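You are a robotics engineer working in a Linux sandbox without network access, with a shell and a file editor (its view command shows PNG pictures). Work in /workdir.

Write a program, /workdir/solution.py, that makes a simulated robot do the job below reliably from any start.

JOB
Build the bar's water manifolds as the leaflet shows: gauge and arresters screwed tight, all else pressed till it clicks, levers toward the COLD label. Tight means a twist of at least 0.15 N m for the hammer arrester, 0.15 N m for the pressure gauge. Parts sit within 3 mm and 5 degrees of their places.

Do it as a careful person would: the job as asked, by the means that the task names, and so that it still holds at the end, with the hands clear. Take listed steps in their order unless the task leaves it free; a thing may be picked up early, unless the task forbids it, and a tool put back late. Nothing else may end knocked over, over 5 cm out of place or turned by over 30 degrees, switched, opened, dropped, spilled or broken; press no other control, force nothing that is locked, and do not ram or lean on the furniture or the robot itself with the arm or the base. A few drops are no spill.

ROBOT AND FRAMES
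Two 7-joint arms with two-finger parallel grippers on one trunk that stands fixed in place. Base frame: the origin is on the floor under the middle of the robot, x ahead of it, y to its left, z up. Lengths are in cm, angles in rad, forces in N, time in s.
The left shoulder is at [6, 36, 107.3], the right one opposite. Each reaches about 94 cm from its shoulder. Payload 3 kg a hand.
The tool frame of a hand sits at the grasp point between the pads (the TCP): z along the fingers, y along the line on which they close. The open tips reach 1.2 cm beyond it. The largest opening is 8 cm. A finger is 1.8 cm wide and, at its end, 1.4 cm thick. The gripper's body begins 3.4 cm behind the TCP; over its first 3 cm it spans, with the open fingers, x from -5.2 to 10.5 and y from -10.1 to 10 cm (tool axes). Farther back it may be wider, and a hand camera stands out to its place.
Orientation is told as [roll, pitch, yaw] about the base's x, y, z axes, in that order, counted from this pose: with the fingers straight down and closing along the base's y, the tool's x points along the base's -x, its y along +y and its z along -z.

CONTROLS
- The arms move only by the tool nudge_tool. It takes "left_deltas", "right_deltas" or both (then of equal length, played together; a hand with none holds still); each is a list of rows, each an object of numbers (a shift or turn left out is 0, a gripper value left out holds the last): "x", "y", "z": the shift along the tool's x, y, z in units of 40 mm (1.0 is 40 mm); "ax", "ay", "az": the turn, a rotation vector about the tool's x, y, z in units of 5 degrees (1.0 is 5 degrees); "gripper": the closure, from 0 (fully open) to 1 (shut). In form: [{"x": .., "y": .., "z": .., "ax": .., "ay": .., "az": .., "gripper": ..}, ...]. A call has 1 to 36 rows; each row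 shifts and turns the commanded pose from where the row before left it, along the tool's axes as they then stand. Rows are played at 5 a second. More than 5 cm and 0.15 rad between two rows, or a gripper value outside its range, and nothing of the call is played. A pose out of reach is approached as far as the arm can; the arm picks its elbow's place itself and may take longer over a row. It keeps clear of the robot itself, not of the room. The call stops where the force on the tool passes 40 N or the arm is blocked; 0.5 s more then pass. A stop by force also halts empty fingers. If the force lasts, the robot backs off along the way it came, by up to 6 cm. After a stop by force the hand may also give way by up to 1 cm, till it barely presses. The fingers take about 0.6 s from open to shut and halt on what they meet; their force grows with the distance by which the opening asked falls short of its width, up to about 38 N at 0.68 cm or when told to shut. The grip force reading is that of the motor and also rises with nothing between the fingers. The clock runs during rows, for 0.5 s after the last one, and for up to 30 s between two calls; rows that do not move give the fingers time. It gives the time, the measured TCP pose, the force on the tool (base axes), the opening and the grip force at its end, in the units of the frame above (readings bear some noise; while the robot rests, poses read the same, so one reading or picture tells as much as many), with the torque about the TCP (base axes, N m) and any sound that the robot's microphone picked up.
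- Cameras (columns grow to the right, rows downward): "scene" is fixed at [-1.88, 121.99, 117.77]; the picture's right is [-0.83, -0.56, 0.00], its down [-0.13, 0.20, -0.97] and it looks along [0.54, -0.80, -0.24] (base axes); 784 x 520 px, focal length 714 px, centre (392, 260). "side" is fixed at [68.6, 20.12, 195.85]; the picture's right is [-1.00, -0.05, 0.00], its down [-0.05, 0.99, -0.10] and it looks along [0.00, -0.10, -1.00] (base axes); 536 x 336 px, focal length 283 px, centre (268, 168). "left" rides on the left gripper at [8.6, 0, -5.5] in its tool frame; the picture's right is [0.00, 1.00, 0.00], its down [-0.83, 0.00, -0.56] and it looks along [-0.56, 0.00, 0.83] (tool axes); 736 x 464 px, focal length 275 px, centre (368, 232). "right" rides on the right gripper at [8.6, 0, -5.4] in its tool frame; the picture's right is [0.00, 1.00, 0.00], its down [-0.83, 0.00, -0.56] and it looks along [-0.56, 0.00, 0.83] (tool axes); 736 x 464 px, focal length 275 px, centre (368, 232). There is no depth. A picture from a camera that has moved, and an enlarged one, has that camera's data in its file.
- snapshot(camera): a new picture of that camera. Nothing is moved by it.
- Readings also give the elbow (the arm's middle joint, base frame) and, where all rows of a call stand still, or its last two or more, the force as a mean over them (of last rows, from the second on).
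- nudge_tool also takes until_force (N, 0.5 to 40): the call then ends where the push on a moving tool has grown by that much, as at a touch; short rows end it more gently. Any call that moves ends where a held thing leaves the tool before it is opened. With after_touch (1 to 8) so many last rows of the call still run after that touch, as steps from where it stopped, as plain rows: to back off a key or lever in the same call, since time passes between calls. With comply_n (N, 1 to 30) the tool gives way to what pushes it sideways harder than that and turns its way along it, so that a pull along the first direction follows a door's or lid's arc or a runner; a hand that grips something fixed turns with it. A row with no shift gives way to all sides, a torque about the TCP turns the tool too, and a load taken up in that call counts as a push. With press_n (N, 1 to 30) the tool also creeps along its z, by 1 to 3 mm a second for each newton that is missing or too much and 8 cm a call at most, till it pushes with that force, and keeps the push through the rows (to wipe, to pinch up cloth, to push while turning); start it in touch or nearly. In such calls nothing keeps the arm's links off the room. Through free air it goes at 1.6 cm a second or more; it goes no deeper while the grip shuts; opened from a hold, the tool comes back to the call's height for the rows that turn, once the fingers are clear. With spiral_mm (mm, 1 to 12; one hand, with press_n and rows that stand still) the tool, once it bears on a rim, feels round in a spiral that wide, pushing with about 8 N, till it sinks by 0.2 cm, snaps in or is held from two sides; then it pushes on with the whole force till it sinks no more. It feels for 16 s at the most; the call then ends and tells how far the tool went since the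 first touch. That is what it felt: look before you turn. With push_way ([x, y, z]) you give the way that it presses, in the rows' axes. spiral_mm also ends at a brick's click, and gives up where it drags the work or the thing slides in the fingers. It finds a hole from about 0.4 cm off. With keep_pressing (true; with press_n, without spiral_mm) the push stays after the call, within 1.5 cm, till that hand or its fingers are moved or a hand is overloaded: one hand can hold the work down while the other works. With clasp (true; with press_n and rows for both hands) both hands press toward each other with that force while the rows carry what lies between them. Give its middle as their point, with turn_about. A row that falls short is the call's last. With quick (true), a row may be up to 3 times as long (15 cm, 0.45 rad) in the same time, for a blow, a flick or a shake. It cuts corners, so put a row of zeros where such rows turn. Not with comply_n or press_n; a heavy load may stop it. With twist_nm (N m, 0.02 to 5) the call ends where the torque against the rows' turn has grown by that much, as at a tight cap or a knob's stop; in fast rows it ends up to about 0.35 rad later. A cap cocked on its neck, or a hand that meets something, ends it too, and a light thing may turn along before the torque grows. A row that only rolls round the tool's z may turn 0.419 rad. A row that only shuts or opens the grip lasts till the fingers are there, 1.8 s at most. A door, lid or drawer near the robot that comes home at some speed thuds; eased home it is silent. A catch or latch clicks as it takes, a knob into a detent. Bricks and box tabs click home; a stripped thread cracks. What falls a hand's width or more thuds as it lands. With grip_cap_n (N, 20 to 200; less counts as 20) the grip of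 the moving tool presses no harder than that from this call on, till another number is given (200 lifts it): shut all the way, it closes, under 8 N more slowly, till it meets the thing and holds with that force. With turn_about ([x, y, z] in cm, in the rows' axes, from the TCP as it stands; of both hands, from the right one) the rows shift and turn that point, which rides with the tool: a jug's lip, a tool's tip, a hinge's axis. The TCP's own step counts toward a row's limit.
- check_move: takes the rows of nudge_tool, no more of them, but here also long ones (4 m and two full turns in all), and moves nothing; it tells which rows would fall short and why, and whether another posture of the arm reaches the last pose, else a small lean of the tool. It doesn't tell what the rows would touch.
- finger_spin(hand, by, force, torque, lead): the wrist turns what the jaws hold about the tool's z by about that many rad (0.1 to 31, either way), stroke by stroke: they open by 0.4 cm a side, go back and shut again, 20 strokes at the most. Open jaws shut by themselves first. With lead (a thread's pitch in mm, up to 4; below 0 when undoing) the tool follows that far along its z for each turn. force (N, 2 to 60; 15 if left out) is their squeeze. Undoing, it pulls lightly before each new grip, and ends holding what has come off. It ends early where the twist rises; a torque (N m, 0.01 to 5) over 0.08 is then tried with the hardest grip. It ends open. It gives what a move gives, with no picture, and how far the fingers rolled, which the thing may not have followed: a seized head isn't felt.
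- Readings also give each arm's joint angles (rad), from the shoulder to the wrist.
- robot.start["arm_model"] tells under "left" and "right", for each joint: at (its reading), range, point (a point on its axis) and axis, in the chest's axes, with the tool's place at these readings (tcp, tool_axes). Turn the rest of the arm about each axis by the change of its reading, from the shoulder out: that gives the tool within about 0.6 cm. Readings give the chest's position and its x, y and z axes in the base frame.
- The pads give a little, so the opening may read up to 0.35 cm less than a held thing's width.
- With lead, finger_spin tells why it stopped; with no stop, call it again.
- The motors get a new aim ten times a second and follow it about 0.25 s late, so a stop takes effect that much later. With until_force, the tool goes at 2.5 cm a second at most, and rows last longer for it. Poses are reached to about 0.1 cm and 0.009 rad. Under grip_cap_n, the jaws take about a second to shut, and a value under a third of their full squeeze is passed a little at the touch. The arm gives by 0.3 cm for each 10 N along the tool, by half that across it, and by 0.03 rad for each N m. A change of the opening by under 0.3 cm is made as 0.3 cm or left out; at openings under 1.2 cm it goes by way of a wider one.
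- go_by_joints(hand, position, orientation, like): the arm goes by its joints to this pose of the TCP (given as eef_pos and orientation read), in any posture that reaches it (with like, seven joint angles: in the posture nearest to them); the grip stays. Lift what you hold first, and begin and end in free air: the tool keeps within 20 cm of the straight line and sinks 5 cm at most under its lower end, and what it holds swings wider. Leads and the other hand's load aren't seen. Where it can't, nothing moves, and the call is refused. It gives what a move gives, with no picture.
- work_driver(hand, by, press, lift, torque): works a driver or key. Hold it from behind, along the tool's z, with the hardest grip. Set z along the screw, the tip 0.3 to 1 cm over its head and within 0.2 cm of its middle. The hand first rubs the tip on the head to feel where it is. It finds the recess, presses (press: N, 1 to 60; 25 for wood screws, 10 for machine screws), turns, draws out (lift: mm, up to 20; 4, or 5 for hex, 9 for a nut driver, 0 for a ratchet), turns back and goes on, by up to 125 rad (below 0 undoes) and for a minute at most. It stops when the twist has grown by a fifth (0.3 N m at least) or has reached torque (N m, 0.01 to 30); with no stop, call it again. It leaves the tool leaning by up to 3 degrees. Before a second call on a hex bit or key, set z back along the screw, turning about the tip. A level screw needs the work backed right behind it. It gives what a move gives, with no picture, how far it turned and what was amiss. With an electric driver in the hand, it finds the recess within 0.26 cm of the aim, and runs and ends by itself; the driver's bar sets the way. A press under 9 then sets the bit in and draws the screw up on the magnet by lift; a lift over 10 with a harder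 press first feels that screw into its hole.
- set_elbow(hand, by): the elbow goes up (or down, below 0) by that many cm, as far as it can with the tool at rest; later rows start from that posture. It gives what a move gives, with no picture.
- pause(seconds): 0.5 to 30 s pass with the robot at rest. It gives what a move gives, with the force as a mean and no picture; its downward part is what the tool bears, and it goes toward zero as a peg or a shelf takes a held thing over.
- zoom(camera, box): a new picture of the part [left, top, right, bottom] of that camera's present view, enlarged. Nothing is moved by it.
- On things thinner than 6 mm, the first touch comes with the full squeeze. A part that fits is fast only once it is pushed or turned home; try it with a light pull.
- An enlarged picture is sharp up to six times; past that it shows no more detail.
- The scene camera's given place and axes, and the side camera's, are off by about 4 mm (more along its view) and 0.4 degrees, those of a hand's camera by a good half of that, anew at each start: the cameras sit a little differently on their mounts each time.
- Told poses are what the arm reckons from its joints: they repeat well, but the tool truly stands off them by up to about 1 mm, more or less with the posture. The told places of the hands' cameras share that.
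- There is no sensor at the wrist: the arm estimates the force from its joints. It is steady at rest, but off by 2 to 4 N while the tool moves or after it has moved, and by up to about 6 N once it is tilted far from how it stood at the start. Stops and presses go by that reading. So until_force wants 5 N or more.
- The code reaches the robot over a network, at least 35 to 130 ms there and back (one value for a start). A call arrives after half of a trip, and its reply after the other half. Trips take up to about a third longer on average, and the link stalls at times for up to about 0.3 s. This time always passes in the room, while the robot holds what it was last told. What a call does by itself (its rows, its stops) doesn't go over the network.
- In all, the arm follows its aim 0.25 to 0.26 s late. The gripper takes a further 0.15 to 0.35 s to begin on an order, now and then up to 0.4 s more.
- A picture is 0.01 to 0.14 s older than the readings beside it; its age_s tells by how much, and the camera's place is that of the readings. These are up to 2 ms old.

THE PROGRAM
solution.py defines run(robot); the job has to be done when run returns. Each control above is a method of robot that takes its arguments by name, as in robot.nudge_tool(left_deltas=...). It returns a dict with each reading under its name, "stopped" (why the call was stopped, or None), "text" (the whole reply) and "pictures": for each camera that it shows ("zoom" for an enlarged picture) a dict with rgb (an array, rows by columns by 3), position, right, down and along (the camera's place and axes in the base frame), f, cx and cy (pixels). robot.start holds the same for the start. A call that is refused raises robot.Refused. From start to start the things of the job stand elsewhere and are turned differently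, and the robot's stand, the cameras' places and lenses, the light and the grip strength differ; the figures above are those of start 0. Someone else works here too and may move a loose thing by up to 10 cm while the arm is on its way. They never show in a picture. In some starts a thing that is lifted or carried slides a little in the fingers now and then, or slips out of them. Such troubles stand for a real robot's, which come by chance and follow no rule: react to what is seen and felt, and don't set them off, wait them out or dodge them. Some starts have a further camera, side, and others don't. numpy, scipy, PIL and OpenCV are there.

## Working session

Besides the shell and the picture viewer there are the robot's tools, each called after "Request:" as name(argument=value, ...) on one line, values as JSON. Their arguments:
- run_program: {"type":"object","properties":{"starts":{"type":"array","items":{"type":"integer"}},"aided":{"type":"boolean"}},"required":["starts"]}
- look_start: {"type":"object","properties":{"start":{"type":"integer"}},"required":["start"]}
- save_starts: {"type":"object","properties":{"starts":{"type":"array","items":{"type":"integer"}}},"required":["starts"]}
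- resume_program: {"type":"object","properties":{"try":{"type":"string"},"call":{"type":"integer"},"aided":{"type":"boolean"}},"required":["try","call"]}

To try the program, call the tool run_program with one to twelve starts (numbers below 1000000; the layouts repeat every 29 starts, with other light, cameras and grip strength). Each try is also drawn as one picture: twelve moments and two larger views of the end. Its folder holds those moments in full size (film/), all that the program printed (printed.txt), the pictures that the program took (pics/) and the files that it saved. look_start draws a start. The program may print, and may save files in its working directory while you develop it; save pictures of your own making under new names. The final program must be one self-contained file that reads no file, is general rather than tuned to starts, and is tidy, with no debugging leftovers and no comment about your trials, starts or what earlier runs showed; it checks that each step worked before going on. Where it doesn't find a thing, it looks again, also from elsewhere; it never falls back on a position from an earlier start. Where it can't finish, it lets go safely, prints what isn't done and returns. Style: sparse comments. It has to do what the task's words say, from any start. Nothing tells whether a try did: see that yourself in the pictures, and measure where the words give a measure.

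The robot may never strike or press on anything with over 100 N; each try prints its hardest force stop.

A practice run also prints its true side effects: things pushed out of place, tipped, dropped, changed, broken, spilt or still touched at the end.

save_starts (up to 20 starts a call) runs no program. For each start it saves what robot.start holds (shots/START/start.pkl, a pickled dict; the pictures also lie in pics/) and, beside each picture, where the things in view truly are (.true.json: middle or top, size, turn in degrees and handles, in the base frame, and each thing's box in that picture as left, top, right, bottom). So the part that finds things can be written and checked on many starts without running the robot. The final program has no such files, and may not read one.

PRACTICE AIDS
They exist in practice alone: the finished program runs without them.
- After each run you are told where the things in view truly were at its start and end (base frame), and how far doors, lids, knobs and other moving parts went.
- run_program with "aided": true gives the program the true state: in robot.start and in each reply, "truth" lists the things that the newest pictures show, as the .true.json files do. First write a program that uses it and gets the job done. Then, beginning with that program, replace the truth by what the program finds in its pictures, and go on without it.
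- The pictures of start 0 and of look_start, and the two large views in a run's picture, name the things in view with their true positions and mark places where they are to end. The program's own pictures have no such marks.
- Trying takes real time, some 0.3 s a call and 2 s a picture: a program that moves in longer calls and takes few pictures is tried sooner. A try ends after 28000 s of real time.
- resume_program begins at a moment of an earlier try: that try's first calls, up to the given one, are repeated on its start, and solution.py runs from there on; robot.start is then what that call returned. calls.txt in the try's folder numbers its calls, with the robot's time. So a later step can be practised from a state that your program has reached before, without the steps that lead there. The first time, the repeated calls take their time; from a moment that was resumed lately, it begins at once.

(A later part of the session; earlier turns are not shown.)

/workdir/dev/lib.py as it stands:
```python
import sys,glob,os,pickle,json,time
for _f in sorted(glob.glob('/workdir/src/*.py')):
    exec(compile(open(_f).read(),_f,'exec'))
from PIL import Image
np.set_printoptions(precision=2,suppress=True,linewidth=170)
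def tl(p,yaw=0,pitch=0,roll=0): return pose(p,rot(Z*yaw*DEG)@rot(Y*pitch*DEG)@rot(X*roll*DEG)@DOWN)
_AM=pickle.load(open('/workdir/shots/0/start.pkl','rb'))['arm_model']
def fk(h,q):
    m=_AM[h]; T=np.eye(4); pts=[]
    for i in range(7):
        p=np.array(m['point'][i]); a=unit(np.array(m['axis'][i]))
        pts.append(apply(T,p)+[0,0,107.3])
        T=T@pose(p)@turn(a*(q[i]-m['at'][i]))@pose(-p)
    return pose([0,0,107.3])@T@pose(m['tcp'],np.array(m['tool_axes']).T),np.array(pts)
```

```bash
cd /workdir; cat src/i_job.py; cat dev/suffix.py
```

```text
STEPS = ("cold manifold", "hot manifold"), ("arrester", "gauge"), ("cold valve", "hot valve"), ("cold stub", "hot stub")
# How far above its seat each part meets the rim of what takes it, and below what height it has passed the rim.
ENTRY = {"manifold": (0.7, 0.4), "arrester": (1.3, 0.95), "gauge": (1.3, 0.95), "valve": (2.0, 1.5), "stub": (2.1, 1.2)}
PROBES = [0.09 * i ** 0.5 * np.array([1.3 * np.cos(2.4 * i), np.sin(2.4 * i), 0]) for i in range(1, 16)]
TWIST, PITCH = 0.3, 1.75


class Job(Rig):
    def __init__(self, robot):
        super().__init__(robot)
        self.open, self.shunned = {kind: list(seats) for kind, seats in SEATS.items()}, []

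    def parts(self, kinds=SEATS):
        return [t for t in self.things if t.kind in kinds]

    def holds(self, part, things):
        """The ways to take the part; those that failed before come last."""
        options = [m._replace(cost=m.cost + sum(3 * (h is m.hand and near(T, m.grasp, 2, 25)) for h, T in self.shunned))
                   for m in holds(part, self.hands, things)]
        return sorted(options, key=lambda m: m.cost)

    def route(self, part, things, board=None):
        seats = [(board or self.board).T @ seat for seat in self.open[part.kind]]
        return Route(part, seats, self.hands, things, self.area)

    def present_hold(self, hand):
        return [Move(hand, hand.load, hand.pose, hand.held, Grip(inv(hand.held), hand.girth, 0), None, 0)]

    def take(self, move):
        hand, part, before = move.hand, move.part, move.part.T
        height = max(5, 1.5 - Ground(self.things).room(apply(move.grasp, self.outline(hand, 8)), 1.5))
        self.travel(hand, shifted(move.grasp, Z * height))
        self.observe(hand, part)
        if not near(before, part.T, 1.2, 12):
            raise Trouble(f"the {part.kind} has been moved")
        grasp = part.T @ inv(before) @ move.grasp
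        hand.follow([shifted(grasp, Z * (height - 1))] * 4, width=opening(move.grip))
        hand.follow([shifted(grasp, Z * 0.6), grasp], 0.5, until_force=9)
        if hand.stopped and hand.pose[2, 3] > grasp[2, 3] + 0.3:
            raise Trouble(f"the fingers met something beside the {part.kind}")
        hand.grip(0)
        if abs(hand.width - move.grip.width) > 0.45:
            raise Trouble(f"the fingers did not close on the {part.kind} as they should")
        self.things.remove(part)
        hand.load, hand.held, hand.girth = part, move.held, hand.width

    def release(self, hand, height=4):
        hand.grip(min(8, hand.width + 1.5))
        if hand.load:
            self.unload(hand)
        hand.rise(height)

    def hover(self, hand, goal, height, focus=None):
        """Brings the load above its goal (which rides with the thing in focus) and gives that goal as now seen."""
        for _ in range(4):
            self.travel(hand, shifted(goal @ inv(hand.held), Z * height))
            held, before = hand.held, [t.T for t in self.things]
            base = focus.T if focus else np.eye(4)
            self.observe(hand, focus)
            goal = (focus.T if focus else np.eye(4)) @ inv(base) @ goal
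            changed = not near(held, hand.held, 0.6, 6) or not all(near(T, t.T, 1, 5) for T, t in zip(before, self.things))
            if changed and not moves(self.present_hold(hand), goal, 0, Ground(self.things)):
                raise Trouble(f"the {hand.load.kind} can't go there as things now stand")
            above = shifted(goal @ inv(hand.held), Z * height)
            if near(hand.pose, above, 0.5, 2.5):
                return goal
        raise Trouble(f"the {hand.load.kind} does not come to rest above its place")

    def lower(self, hand, goal, start, force):
        """Lowers the load from start cm above the goal till it bears; gives how far above the goal it stands."""
        T = goal @ inv(hand.held)
        hand.follow([shifted(T, Z * max(start, hand.pose[2, 3] - T[2, 3] - 0.5))] + [shifted(T, Z * start)] * 2, 1.0)
        self.check_load(hand)
        hand.follow([shifted(T, -Z * 0.5)], 0.18, until_force=force)
        self.check_load(hand)
        return self.height(hand, goal)

    def height(self, hand, goal):
        return (hand.pose @ hand.held)[2, 3] - goal[2, 3]

    def set_down(self, hand, goal):
        part = hand.load
        goal = self.hover(hand, goal, 3)
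        if self.lower(hand, goal, 0.6, 5) > 0.7:
            raise Trouble(f"something is in the way under the {part.kind}")
        self.release(hand)
        part.T = shifted(goal, (part.T[:3, 3] - goal[:3, 3]) * (1, 1, 0))

    def enter(self, hand, goal):
        """Gets the load past the rim of its seat."""
        rim, inside = ENTRY[hand.load.family]
        for attempt in range(3):
            goal = self.hover(hand, goal, rim + 1.5, self.board)
            touch = self.lower(hand, goal, rim + 0.5, 6)
            if inside < touch < rim + 0.5 and not attempt and hand.load.family != "stub":
                hand.hold_still(3, press_n=9, spiral_mm=4, push_way=(-hand.pose[2, :3]).tolist())
                self.check_load(hand)
            elif inside < touch < rim + 0.5:
                for probe in PROBES:
                    hand.rise(0.5)
                    if self.lower(hand, shifted(goal, hand.pose[:3, :3] @ probe), touch + 0.4, 6) < inside:
                        break
            if self.height(hand, goal) < inside:
                return goal
            hand.rise(2.5)
        raise Trouble(f"the {hand.load.kind} does not enter its seat")

    def press(self, hand, goal):
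        """Presses the load home, harder and harder; tells whether it clicked."""
        for force in 16, 22, 28:
            if "snap" not in hand.heard:
                hand.hold_still(5, press_n=force, push_way=(-hand.pose[2, :3]).tolist())
                self.check_load(hand)
        if "snap" not in hand.heard and self.height(hand, goal) > 0.08:
            hand.follow([shifted(hand.aim, -Z * 1.8)], 0.1)
        return "snap" in hand.heard

    def screw(self, hand, goal):
        part = hand.load
        for _ in range(3):
            hand.call("finger_spin", by=31, force=25, torque=TWIST, lead=PITCH)
            if hand.stopped:
                break
        if "twist" not in (hand.stopped or ""):
            raise Trouble(f"the {part.kind} did not get tight")

    def fit(self, hand, goal):
        part, hand.heard = hand.load, ""
        goal = self.enter(hand, goal)
        if part.family in ("arrester", "gauge"):
            self.screw(hand, goal)
        elif not self.press(hand, goal):
            wrong_way = part.kind in FLIPS and self.height(hand, goal) < 0.3
            hand.rise(5, 0.7)
            if wrong_way:
                hand.held = hand.held @ FLIPS[part.kind]
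                raise Trouble(f"the {part.kind} has to go the other way round")
            raise Trouble(f"the {part.kind} did not click")
        self.release(hand)
        self.things.remove(part)
        seats = self.open[part.kind]
        self.board.add(part, seats.pop(np.argmin([gap(self.board.T @ seat, goal)[0] for seat in seats])))

    def deliver(self, move):
        if move.goal[2, 3] > BENCH + 1.5 and any(gap(self.board.T @ s, move.goal)[0] < 1 for s in self.open[move.part.kind]):
            self.fit(move.hand, move.goal)
        else:
            self.set_down(move.hand, move.goal)

    def perform(self, move):
        try:
            self.take(move)
            move.hand.rise(3.5, 1.0)
            self.check_load(move.hand)
            self.deliver(move)
        except Trouble:
            self.shunned.append((move.hand, move.grasp))
            raise

    def free_hands(self):
        """Puts down what a hand still holds, and lifts the hands clear."""
        for hand in self.hands:
            if hand.load is self.board or (not hand.load and hand.width < 7.5):
                self.release(hand)
            for _ in range(3):
                try:
                    if hand.load:
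                        part = hand.load.at(hand.pose @ hand.held)
                        for move in self.route(part, self.things).aside(self.present_hold(hand)):
                            self.set_down(hand, move.goal)
                except Trouble as trouble:
                    print(trouble)
            if hand.load:
                self.let_go(hand)

    def let_go(self, hand):
        """Lowers the load as it hangs onto the nearest free bench."""
        part, ground = hand.load, Ground(self.things)
        T = hand.pose @ hand.held
        rest = pose(-Z * (apply(T, part.cloud)[:, 2].min() - T[2, 3]), T[:3, :3])
        goals, costs = spots(part, [rest], ground, self.area, lambda cells: 0.02 * np.abs(distances(hand, cells) - 55))
        for move in moves(self.present_hold(hand), pose(Z * 1.5) @ goals, costs, ground)[:1]:
            self.travel(hand, move.goal @ inv(hand.held))
        hand.follow([shifted(hand.aim, Z * (BENCH - hand.pose[2, 3]))], 0.4, until_force=6)
        self.release(hand)
        self.lost.add(part)

    def built(self, kind, shift):
        """The board as it will stand, shifted, when the turn of this kind of part has come."""
        board = self.board.at(shifted(self.board.T, shift))
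        last = next(i for i, step in enumerate(STEPS) if kind in step)
        for other in sum(STEPS[:last + 1], ()):
            for seat in self.open[other] if other != kind else ():
                board.add(Thing(other), seat)
        return board

    def make_room(self, shift):
        """The next move that takes a part away from where the board will cover it or hem it in."""
        fixed = [self.leaflet, self.rack]
        sweep = [Thing("board", shifted(self.board.T, s * shift)) for s in np.linspace(0, 1, 5)] * bool(shift.any())
        space = clearances(sweep)
        for part in self.parts(STEPS[1] + STEPS[2]):
            later = [self.built(part.kind, shift)] + sweep
            covered = sweep and space[Ground.index(apply(part.T, part.probes))].min() < 1.2
            if covered or not any(m.cost < 3 for m in holds(part, self.hands, fixed + later)):
                others = self.others(part)
                for move in self.route(part, others + later, later[0]).aside(self.holds(part, others)):
                    return move

    def drag(self, shift):
        others = self.others(self.board)
        options = [m._replace(cost=m.cost - 0.1 * (m.grasp[:3, 3] - self.board.T[:3, 3]) @ unit(shift))
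                   for m in self.holds(self.board, others)]
        for move in moves(sorted(options, key=lambda m: m.cost), shifted(self.board.T, shift), 0, Ground(others))[:1]:
            self.take(move)
            move.hand.follow([shifted(move.hand.aim, shift)], 0.9)
            self.release(move.hand, 7)
            self.observe(move.hand, self.board)
            return
        raise Trouble("no hand can draw the board nearer")

    def unblock(self, parts):
        """A move that takes a neighbour away from one of these parts."""
        pairs = [(np.linalg.norm(part.middle() - other.middle()), part, other)
                 for part in parts for other in self.parts() if other is not part]
        for distance, part, other in sorted(pairs, key=lambda p: p[0]):
            if distance < 24:
                others = self.others(other)
                space = [Thing("board", flat(*part.middle()[:2], BENCH, a)) for a in SPINS[:12:3]]
                for move in self.route(other, others + space).aside(self.holds(other, others)):
                    return move

    def choose(self, kinds):
        parts = [p for p in self.parts(kinds) if self.open[p.kind]]
        plans = [(self.route(p, self.others(p)), self.holds(p, self.others(p))) for p in parts]
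        found = [m for route, options in plans for m in route.direct(options) if m.cost < 4]
        for route, options in sorted(plans, key=lambda p: p[1][0].cost if p[1] else np.inf):
            if not any(m.cost < 5 for m in found):
                found += route.best(options)
        return min(found, key=lambda m: m.cost) if found else self.unblock(parts)

    def advance(self, step):
        """Does the next thing that the step needs."""
        self.seek()
        move, shift = None, np.zeros(3)
        if step is STEPS[1]:
            shift = berth(self.board, self.rack, self.hands, [self.leaflet, self.rack], self.parts(), self.area)
        if step in STEPS[:2]:
            move = self.make_room(shift)
        if not move and shift.any():
            return self.drag(shift)
        move = move or self.choose(step)
        if not move:
            raise Trouble("no way to go on with " + " or ".join(step))
        self.perform(move)

    def build(self):
        self.survey()
        for step in STEPS:
            troubles = 0
            for _ in range(70):
                if not any(self.open[kind] for kind in step):
                    break
                try:
                    self.advance(step)
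                except Trouble as trouble:
                    print(trouble)
                    troubles += 1
                    if troubles > 20:
                        return
                    self.free_hands()
            else:
                return


def run(robot):
    job = Job(robot)
    try:
        job.build()
        job.free_hands()
        for hand in job.hands:
            job.move(hand, hand.parking)
    except (Trouble, robot.Refused) as trouble:
        print(trouble)
    missing = [f"{len(seats)} x {kind}" for kind, seats in job.open.items() if seats]
    print("Not fitted: " + ", ".join(missing) if missing else "Both manifolds are built.")


import os, pickle, time, traceback
np.set_printoptions(precision=2, suppress=True, linewidth=200)
_log = open('log.txt', 'w', buffering=1)
_S = {'n': 0, 'clock': 0, 'truth': None, 'pics': 0}
_print = print
def L(*a): _print('%4d %6.1f' % (_S['n'], _S['clock']), *a, file=_log)
def print(*a):
    L('!!', *a); _S['prints'] = _S.get('prints', 0) + 1
    if _S['prints'] < 14 or 'Not fit' in str(a): _print('%d:' % _S['n'], *a)
def _eul(T): return Rotation.from_matrix(T[:3, :3]).as_euler('xyz', degrees=True)
class _Proxy:
    def __init__(s, r): s._r = r; s.start = r.start; s.Refused = r.Refused
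    def __getattr__(s, name):
        def f(**k):
            r = getattr(s._r, name)(**k); _S['n'] += 1; _S['clock'] = r.get('clock', _S['clock'])
            if 'truth' in r: _S['truth'] = r['truth']
            if name == 'snapshot': _S['pics'] += 1; L('    pic', _S['pics'], k['camera']); return r
            h = k.get('hand') or ('left' if 'left_deltas' in k else 'right')
            o = {a: (np.round(b, 2).tolist() if a == 'push_way' else b) for a, b in k.items() if 'deltas' not in a and a != 'hand'}
            rows = k.get(h + '_deltas', [])
            L('     ', name[:6], h[0], len(rows), o or '', r[h + '_eef_pos'], 'F', r[h + '_force'], 'w', r[h + '_width'],
              'q', np.array(r[h + '_joint angles']) if len(rows) > 8 else '', 'HEARD ' + str(r['heard']) if 'heard' in r else '',
              {a: r[a] for a in r if a.startswith(('fingers', 'strokes', 'the '))} or '', 'STOP ' + r['stopped'][:150] if r['stopped'] else '')
            return r
        return f
def _wrap(cls, name, before=None, after=None):
    old = getattr(cls, name)
    def f(self, *a, **k):
        c = before(self, *a, **k) if before else None
        r = old(self, *a, **k)
        if after: after(self, r, c, *a, **k)
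        return r
    setattr(cls, name, f)
def _lean(T): return np.arccos(np.clip(-T[2, 2], -1, 1)) / DEG
def _state(self, step):
    done = {k: [i for i, s in enumerate(SEATS[k]) if not any(s is o for o in v)] for k, v in self.open.items()}
    pickle.dump(dict(things=[(t.kind, t.T, t in self.lost) for t in self.things], done=done, area=np.packbits(self.area),
                     hands=[(h.mount, h.camera, h.shoulder) for h in self.hands]), open('state_%d.pkl' % _S['n'], 'wb'))
    L('ADVANCE', step[0], 'cpu %.0f' % time.process_time())
_wrap(Job, 'advance', _state)
_wrap(Job, 'perform', lambda s, m: L('MOVE', m.hand.name, m.part.kind, m.part.middle(), '->', m.goal[:3, 3], 'lean %.0f>%.0f skew %.0f cost %.1f' % (
    _lean(m.grasp), _lean(m.goal @ inv(m.held)), m.grip.skew / DEG, m.cost)))
_wrap(Job, 'drag', lambda s, v: L('DRAG', v))
_wrap(Job, 'lower', None, lambda s, r, c, *a: L('   lower: height %.2f' % r))
_wrap(Job, 'enter', None, lambda s, r, c, h, g: L('   entered: height %.2f' % s.height(h, r), 'off', (h.pose @ h.held)[:2, 3] - r[:2, 3]))
_wrap(Job, 'press', None, lambda s, r, c, h, g: L('   pressed', r, 'height %.2f' % s.height(h, g)))
_wrap(Job, 'screw', None, lambda s, r, c, h, g: L('   screwed height %.2f' % s.height(h, g)))
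_settle = settle
def settle(*a, **k):
    r = _settle(*a, **k); _S.setdefault('scores', []).append(round(float(r[1]), 2)); return r
def _b(s, *a): _S['scores'] = []
def _lb(s, t, *a): _b(s); return t.T
_wrap(Rig, 'locate', _lb, lambda s, r, c, t, *a: L('   locate', t.kind, _S['scores'], 'LOST' if t in s.lost else '', t.middle(), 'moved', t.T[:3, 3] - c[:3, 3], '%.1f' % (gap(c, t.T)[1] / DEG), _tr(t)))
def _tr(t):
    if not _S['truth']: return ''
    T = _S['truth']['things'] if isinstance(_S['truth'], dict) else _S['truth']
    c = apply(t.T, (surface(t.kind)[0].min(0) + surface(t.kind)[0].max(0)) / 2)
    o = [x for x in T if t.family in x['name'].split()[-1] and 'centre' in x]
    if not o: return 'TRUE none'
    x = min(o, key=lambda x: np.linalg.norm(c - x['centre']))
    return 'TRUE %s tilt %s/%.0f' % (np.array(x['centre']) - c, x.get('tilt'), np.arccos(np.clip(t.T[2, 2], -1, 1)) / DEG)
def _mb(s, h, v):
    _b(s); _S.setdefault('meas', []).append(dict(pic=_S['pics'], n=_S['n'], kind=h.load.kind, pose=h.pose, held=h.held, width=h.width, mount=h.mount,
        things=[(t.kind, t.T) for t in s.things], truth=_S['truth']))
    pickle.dump(_S['meas'], open('meas.pkl', 'wb')); return h.held
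def _ma(s, r, c, h, v):
    D = h.held @ inv(c); L('   in hand', _S['scores'], D[:3, 3], rotvec(D[:3, :3]) / DEG, _tr(h.load.at(h.pose @ h.held)))
_wrap(Rig, 'measure', _mb, _ma)
_wrap(Rig, 'find', _b, lambda s, r, c, k, *a: L('   find', k, _S['scores'], [t.middle().round(1).tolist() for t in s.things if t.kind == k]))
def _sa(s, r, c):
    pickle.dump(([(t.kind, t.T) for t in s.things], [h.mount for h in s.hands]), open('found.pkl', 'wb'))
    L('mounts', [(h.mount[:3, 3], rotvec(h.mount[:3, :3]) / DEG) for h in s.hands])
    if os.path.exists('/workdir/dev/survey_only'): raise Trouble('survey only')
_wrap(Rig, 'survey', None, _sa)
_run = run
def run(robot):
    t0 = time.time(); p = _Proxy(robot)
    if 'arm_model' not in robot.start or robot.start.get('clock', 0) > 1:
        f = open('/workdir/dev/resume.txt').read().strip(); st = pickle.load(open(f, 'rb')); _S['n'] = int(f.split('_')[-1][:-4])
        s0 = pickle.load(open('/workdir/shots/0/start.pkl', 'rb'))
        p.start = {**s0, **robot.start, 'pictures': s0['pictures']}
        def survey(self):
            for h, (m, c, sh) in zip(self.hands, st['hands']): h.mount, h.camera, h.shoulder = m, c, sh
            self.things = [Thing(k, T) for k, T, _ in st['things']]
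            self.lost = {t for t, x in zip(self.things, st['things']) if x[2]}
            self.leaflet, self.board, self.rack = (next(t for t in self.things if t.kind == k) for k in ('leaflet', 'board', 'rack'))
            self.area = np.unpackbits(st['area'])[:Ground.SHAPE[0] * Ground.SHAPE[1]].reshape(Ground.SHAPE) > 0
            for k, idx in st['done'].items():
                for i in idx: self.board.add(Thing(k), SEATS[k][i])
                self.open[k] = [s for i, s in enumerate(SEATS[k]) if i not in idx]
        Job.survey = survey
    try:
        _run(p)
        if 'truth' in robot.start:
            T = {}
            for c in [c for c in ('scene', 'side') if c in robot.start['pictures']]:
                t = robot.snapshot(camera=c)['truth']
                for x in (t['things'] if isinstance(t, dict) else t): T[x['name'], tuple(x['centre'])] = x
            pickle.dump(list(T.values()), open('end.pkl', 'wb'))
    except Exception: L(traceback.format_exc()); _print(traceback.format_exc()[-600:])
    _print('calls', _S['n'], 'clock %.0f real %.0f cpu %.0f' % (_S['clock'], time.time() - t0, time.process_time()))
```

```bash
cd /workdir; ls runs | tail -20; ls runs/023_start5 | head -50; cat dev/pp.py dev/ov.py dev/lg.py dev/t_sim.py dev/data.py
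```

```text
020_start15
020_start16
020_start17
020_start18
020_start20
020_start21
020_start22
020_start9
021_start1
021_start10
021_start15
021_start2
022_start1
022_start10
022_start15
022_start2
023_start4
023_start5
023_start6
023_start7
calls.txt
end.pkl
film
film.png
found.pkl
log.txt
meas.pkl
pics
printed.txt
solution.py
state_107.pkl
state_119.pkl
state_133.pkl
state_145.pkl
state_160.pkl
state_175.pkl
state_188.pkl
state_220.pkl
state_236.pkl
state_258.pkl
state_272.pkl
state_274.pkl
state_276.pkl
state_278.pkl
state_29.pkl
state_292.pkl
state_307.pkl
state_310.pkl
state_325.pkl
state_338.pkl
state_353.pkl
state_366.pkl
state_382.pkl
state_395.pkl
state_408.pkl
state_423.pkl
state_438.pkl
state_44.pkl
state_452.pkl
state_469.pkl
state_502.pkl
state_519.pkl
state_531.pkl
state_56.pkl
state_71.pkl
state_83.pkl
state_92.pkl
exec(open('/workdir/dev/data.py').read())
import re
def picat(run,n):
    for l in open(f'/workdir/runs/{run}/log.txt'):
        m=re.match(r'\s*(\d+)\s+\S+\s+pic (\d+)',l)
        if m and int(m[1])>=n: return picfile(run,int(m[2]))
if __name__=='__main__':
    cols,crop=int(sys.argv[1]),sys.argv[2]; ims=[]
    for a in sys.argv[3:]:
        if ':' in a: run,a=a.split(':')
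        im=np.array(Image.open(picat(run,int(a))).convert('RGB'))
        if crop=='c': im=cv2.resize(im[90:420,218:518],None,fx=1.3,fy=1.3,interpolation=cv2.INTER_CUBIC)
        elif crop!='f': im=cv2.resize(im,None,fx=float(crop),fy=float(crop),interpolation=cv2.INTER_AREA)
        cv2.putText(im,a,(4,16),0,.55,(255,255,0),1); ims.append(im)
    while len(ims)%cols: ims.append(ims[0]*0)
    Image.fromarray(np.vstack([np.hstack(ims[i:i+cols]) for i in range(0,len(ims),cols)])).save('/tmp/a.png')
exec(open('/workdir/dev/data.py').read())
class H: pass
def jobat(run,n):
    f=max((f for f in glob.glob(f'/workdir/runs/{run}/state_*.pkl') if int(f.split('_')[-1][:-4])<=n),key=lambda f:int(f.split('_')[-1][:-4]))
    return pickle.load(open(f,'rb'))
def record(run,n):
    m=[m for m in pickle.load(open(f'/workdir/runs/{run}/meas.pkl','rb')) if m['n']==n][0]
    st=jobat(run,n); r=Rig.__new__(Rig); r.lost=set()
    r.things=[Thing(k,T) for k,T in m['things']]; r.board=[t for t in r.things if t.kind=='board'][0]
    for k,idx in st['done'].items():
        for i in idx: r.board.add(Thing(k),SEATS[k][i])
    p=loadpic(picfile(run,m['pic'])); v=View(p,m['mount']); v.hiders=[(finger_solids(m['width']),m['pose'])]
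    h=H(); h.load=Thing(m['kind']); h.pose=m['pose']; h.held=m['held']
    return r,h,v,p,m
_st=settle
def settle(*a,**k):
    x=_st(*a,**k); VERB and print("%.2f"%x[1],end=" "); return x
VERB=False
if __name__=="__main__":
    VERB=True
    ims=[]
    for a in sys.argv[1:]:
        run,n=a.split(':'); r,h,v,p,m=record(run,int(n)); r.measure(h,v); D=h.held@inv(m['held']); print(a,D[:3,3],rotvec(D[:3,:3])/DEG)
        sc=4; im=cv2.resize(p['rgb'],None,fx=sc,fy=sc,interpolation=cv2.INTER_CUBIC)
        v.hiders=v.hiders[:1]
        P,nm,tg,sg,_=match(h.load.solids,h.pose@h.held,v,0.15,scene_of(r.things))
        for u,s in zip(tg,sg): cv2.circle(im,tuple(((u+.5)*sc).astype(int).tolist()),2,(0,255,0) if s>.5 else (255,0,255),-1)
        for u in v.project(apply(h.pose@h.held,P))[0]: cv2.circle(im,tuple(((u+.5)*sc).astype(int).tolist()),1,(255,255,255),-1)
        ims.append(im[sc*120:sc*370,sc*310:sc*425])
    Image.fromarray(np.hstack(ims)).save('/tmp/a.png')
import sys,re
run=sys.argv[1]; a,b=(int(sys.argv[2]),int(sys.argv[3])) if len(sys.argv)>3 else (0,9999); mode=sys.argv[4] if len(sys.argv)>4 else 'all'
for l in open(f'/workdir/runs/{run}/log.txt'):
    try: n=int(l[:5])
    except ValueError: print(l.rstrip()); continue
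    if not a<=n<=b or 'ADVANCE' in l: continue
    l=re.sub(r'\s+',' ',l[12:].strip()).replace('[ ','[').replace('nudge_ ','').replace("stopped in row","row").replace("the force on the tool changed by as much as was asked; the commanded pose now lies on the row'","touch").replace("'until_force'","uf")
    l=re.sub(r' q$','',l); l=re.sub(r"\((left|right) hand\)","",l)
    raw=bool(re.match(r'([lr] \d+|finger|go_by|pause|set_el)',l))
    if mode=='key' and (raw or l.startswith('pic')): continue
    if mode=='moves' and not re.match('MOVE|!!|DRAG|screwed|pressed False',l): continue
    print(n,l[:230])
exec(open('/workdir/dev/t_plan.py').read().split("if __name__")[0])
class SimJob(Job):
    def __init__(s,k):
        s.hands=[FH('left'),FH('right')]; s.lost=set(); s.things=world(k); s.leaflet,s.board=s.things[:2]; s.rack=[t for t in s.things if t.kind=='rack'][0]
        s.area=footprint(s.things); s.open={kind:list(v) for kind,v in SEATS.items()}; s.shunned=[]; s.log=[]
        for h in s.hands: h.load=None; h.width=8
    def survey(s): pass
    def perform(s,m):
        p=m.part; g=m.goal@inv(m.held)
        seats=s.open[p.kind]; d=[gap(s.board.T@x,m.goal)[0] for x in seats]
        tag='%s%s%s %.0f>%.0f'%(m.hand.name[0],':'+p.kind[0]+p.family[0],('~%.0f'%(m.grip.skew/DEG) if m.grip.skew else '')+('=' if m.grip.width>6 else '')+('/' if abs(m.grasp[2,1])>.1 and m.grasp[2,3]<77.5 else ''),np.arccos(-m.grasp[2,2])/DEG,np.arccos(-g[2,2])/DEG)
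        if min(d)<1 and m.goal[2,3]>75.5:
            s.things.remove(p); s.board.add(p,seats.pop(int(np.argmin(d)))); tag+=' FIT'
        else: p.T=m.goal; tag+=' up' if m.goal[2,2]>.9 else ' lay'
        if m.cost>2.5 or 'FIT' not in tag or '0>0' not in tag: s.log.append(tag+' %.1f'%m.cost)
        s.n+=1
    def drag(s,shift): s.board.T=shifted(s.board.T,shift); s.log.append('DRAG %s'%shift[:2])
for k in map(int,sys.argv[1:]):
    j=SimJob(k); j.n=0; t=time.time(); j.build()
    print(k,'moves',j.n,'%.0fs'%(time.time()-t),{a:len(b) for a,b in j.open.items() if b} or 'DONE','|',', '.join(j.log),flush=True)
exec(open('/workdir/dev/lib.py').read())
def loadpic(f):
    j=json.load(open(f[:-4]+'.json')); p={k:np.array(v) if isinstance(v,list) else v for k,v in j.items()}
    p['rgb']=np.array(Image.open(f).convert('RGB')); return p
SUR={int(d.split('start')[1]):d for d in glob.glob('/workdir/runs/019_*')+glob.glob('/workdir/runs/020_*')}
def survey(s):
    d=SUR[s]; log=pickle.load(open(d+'/log.pkl','rb'))
    fs=[f for f in sorted(glob.glob(d+'/pics/*.png')) if '000_' not in f]
    return [(h,T,w,loadpic(f),tr) for (h,T,w,tr),f in zip(log,fs)]
def truth(s):
    th={}
    for f in glob.glob(f'/workdir/shots/{s%29}/pics/*.true.json'):
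        for t in json.load(open(f))['things']: th[(t['name'],tuple(t['centre']))]=t
    return list(th.values())
def camT(p):
    R=np.c_[p['right'],p['down'],p['along']]; u,_,vt=np.linalg.svd(R); return pose(p['position'],u@vt)
def wire(im,solids,T,view,col=(0,255,0),sc=1):
    eye=apply(inv(T),view.T[:3,3])
    for s in solids:
        fr=s.n@eye>s.d; a,b=fr[s.edges[:,2]],fr[s.edges[:,3]]
        e=s.edges[(a!=b)|(s.sharp&a&b),:2]
        uv,d=view.project(apply(T,s.v))
        for i,j in e:
            if min(d[i],d[j])>.5: cv2.line(im,tuple(((uv[i]+.5)*sc*16-8).astype(int).tolist()),tuple(((uv[j]+.5)*sc*16-8).astype(int).tolist()),col,1,cv2.LINE_AA,4)
def picfile(run,k):
    return [f for f in sorted(glob.glob(f'/workdir/runs/{run}/pics/*.png')) if '/000_' not in f][k-1]
```

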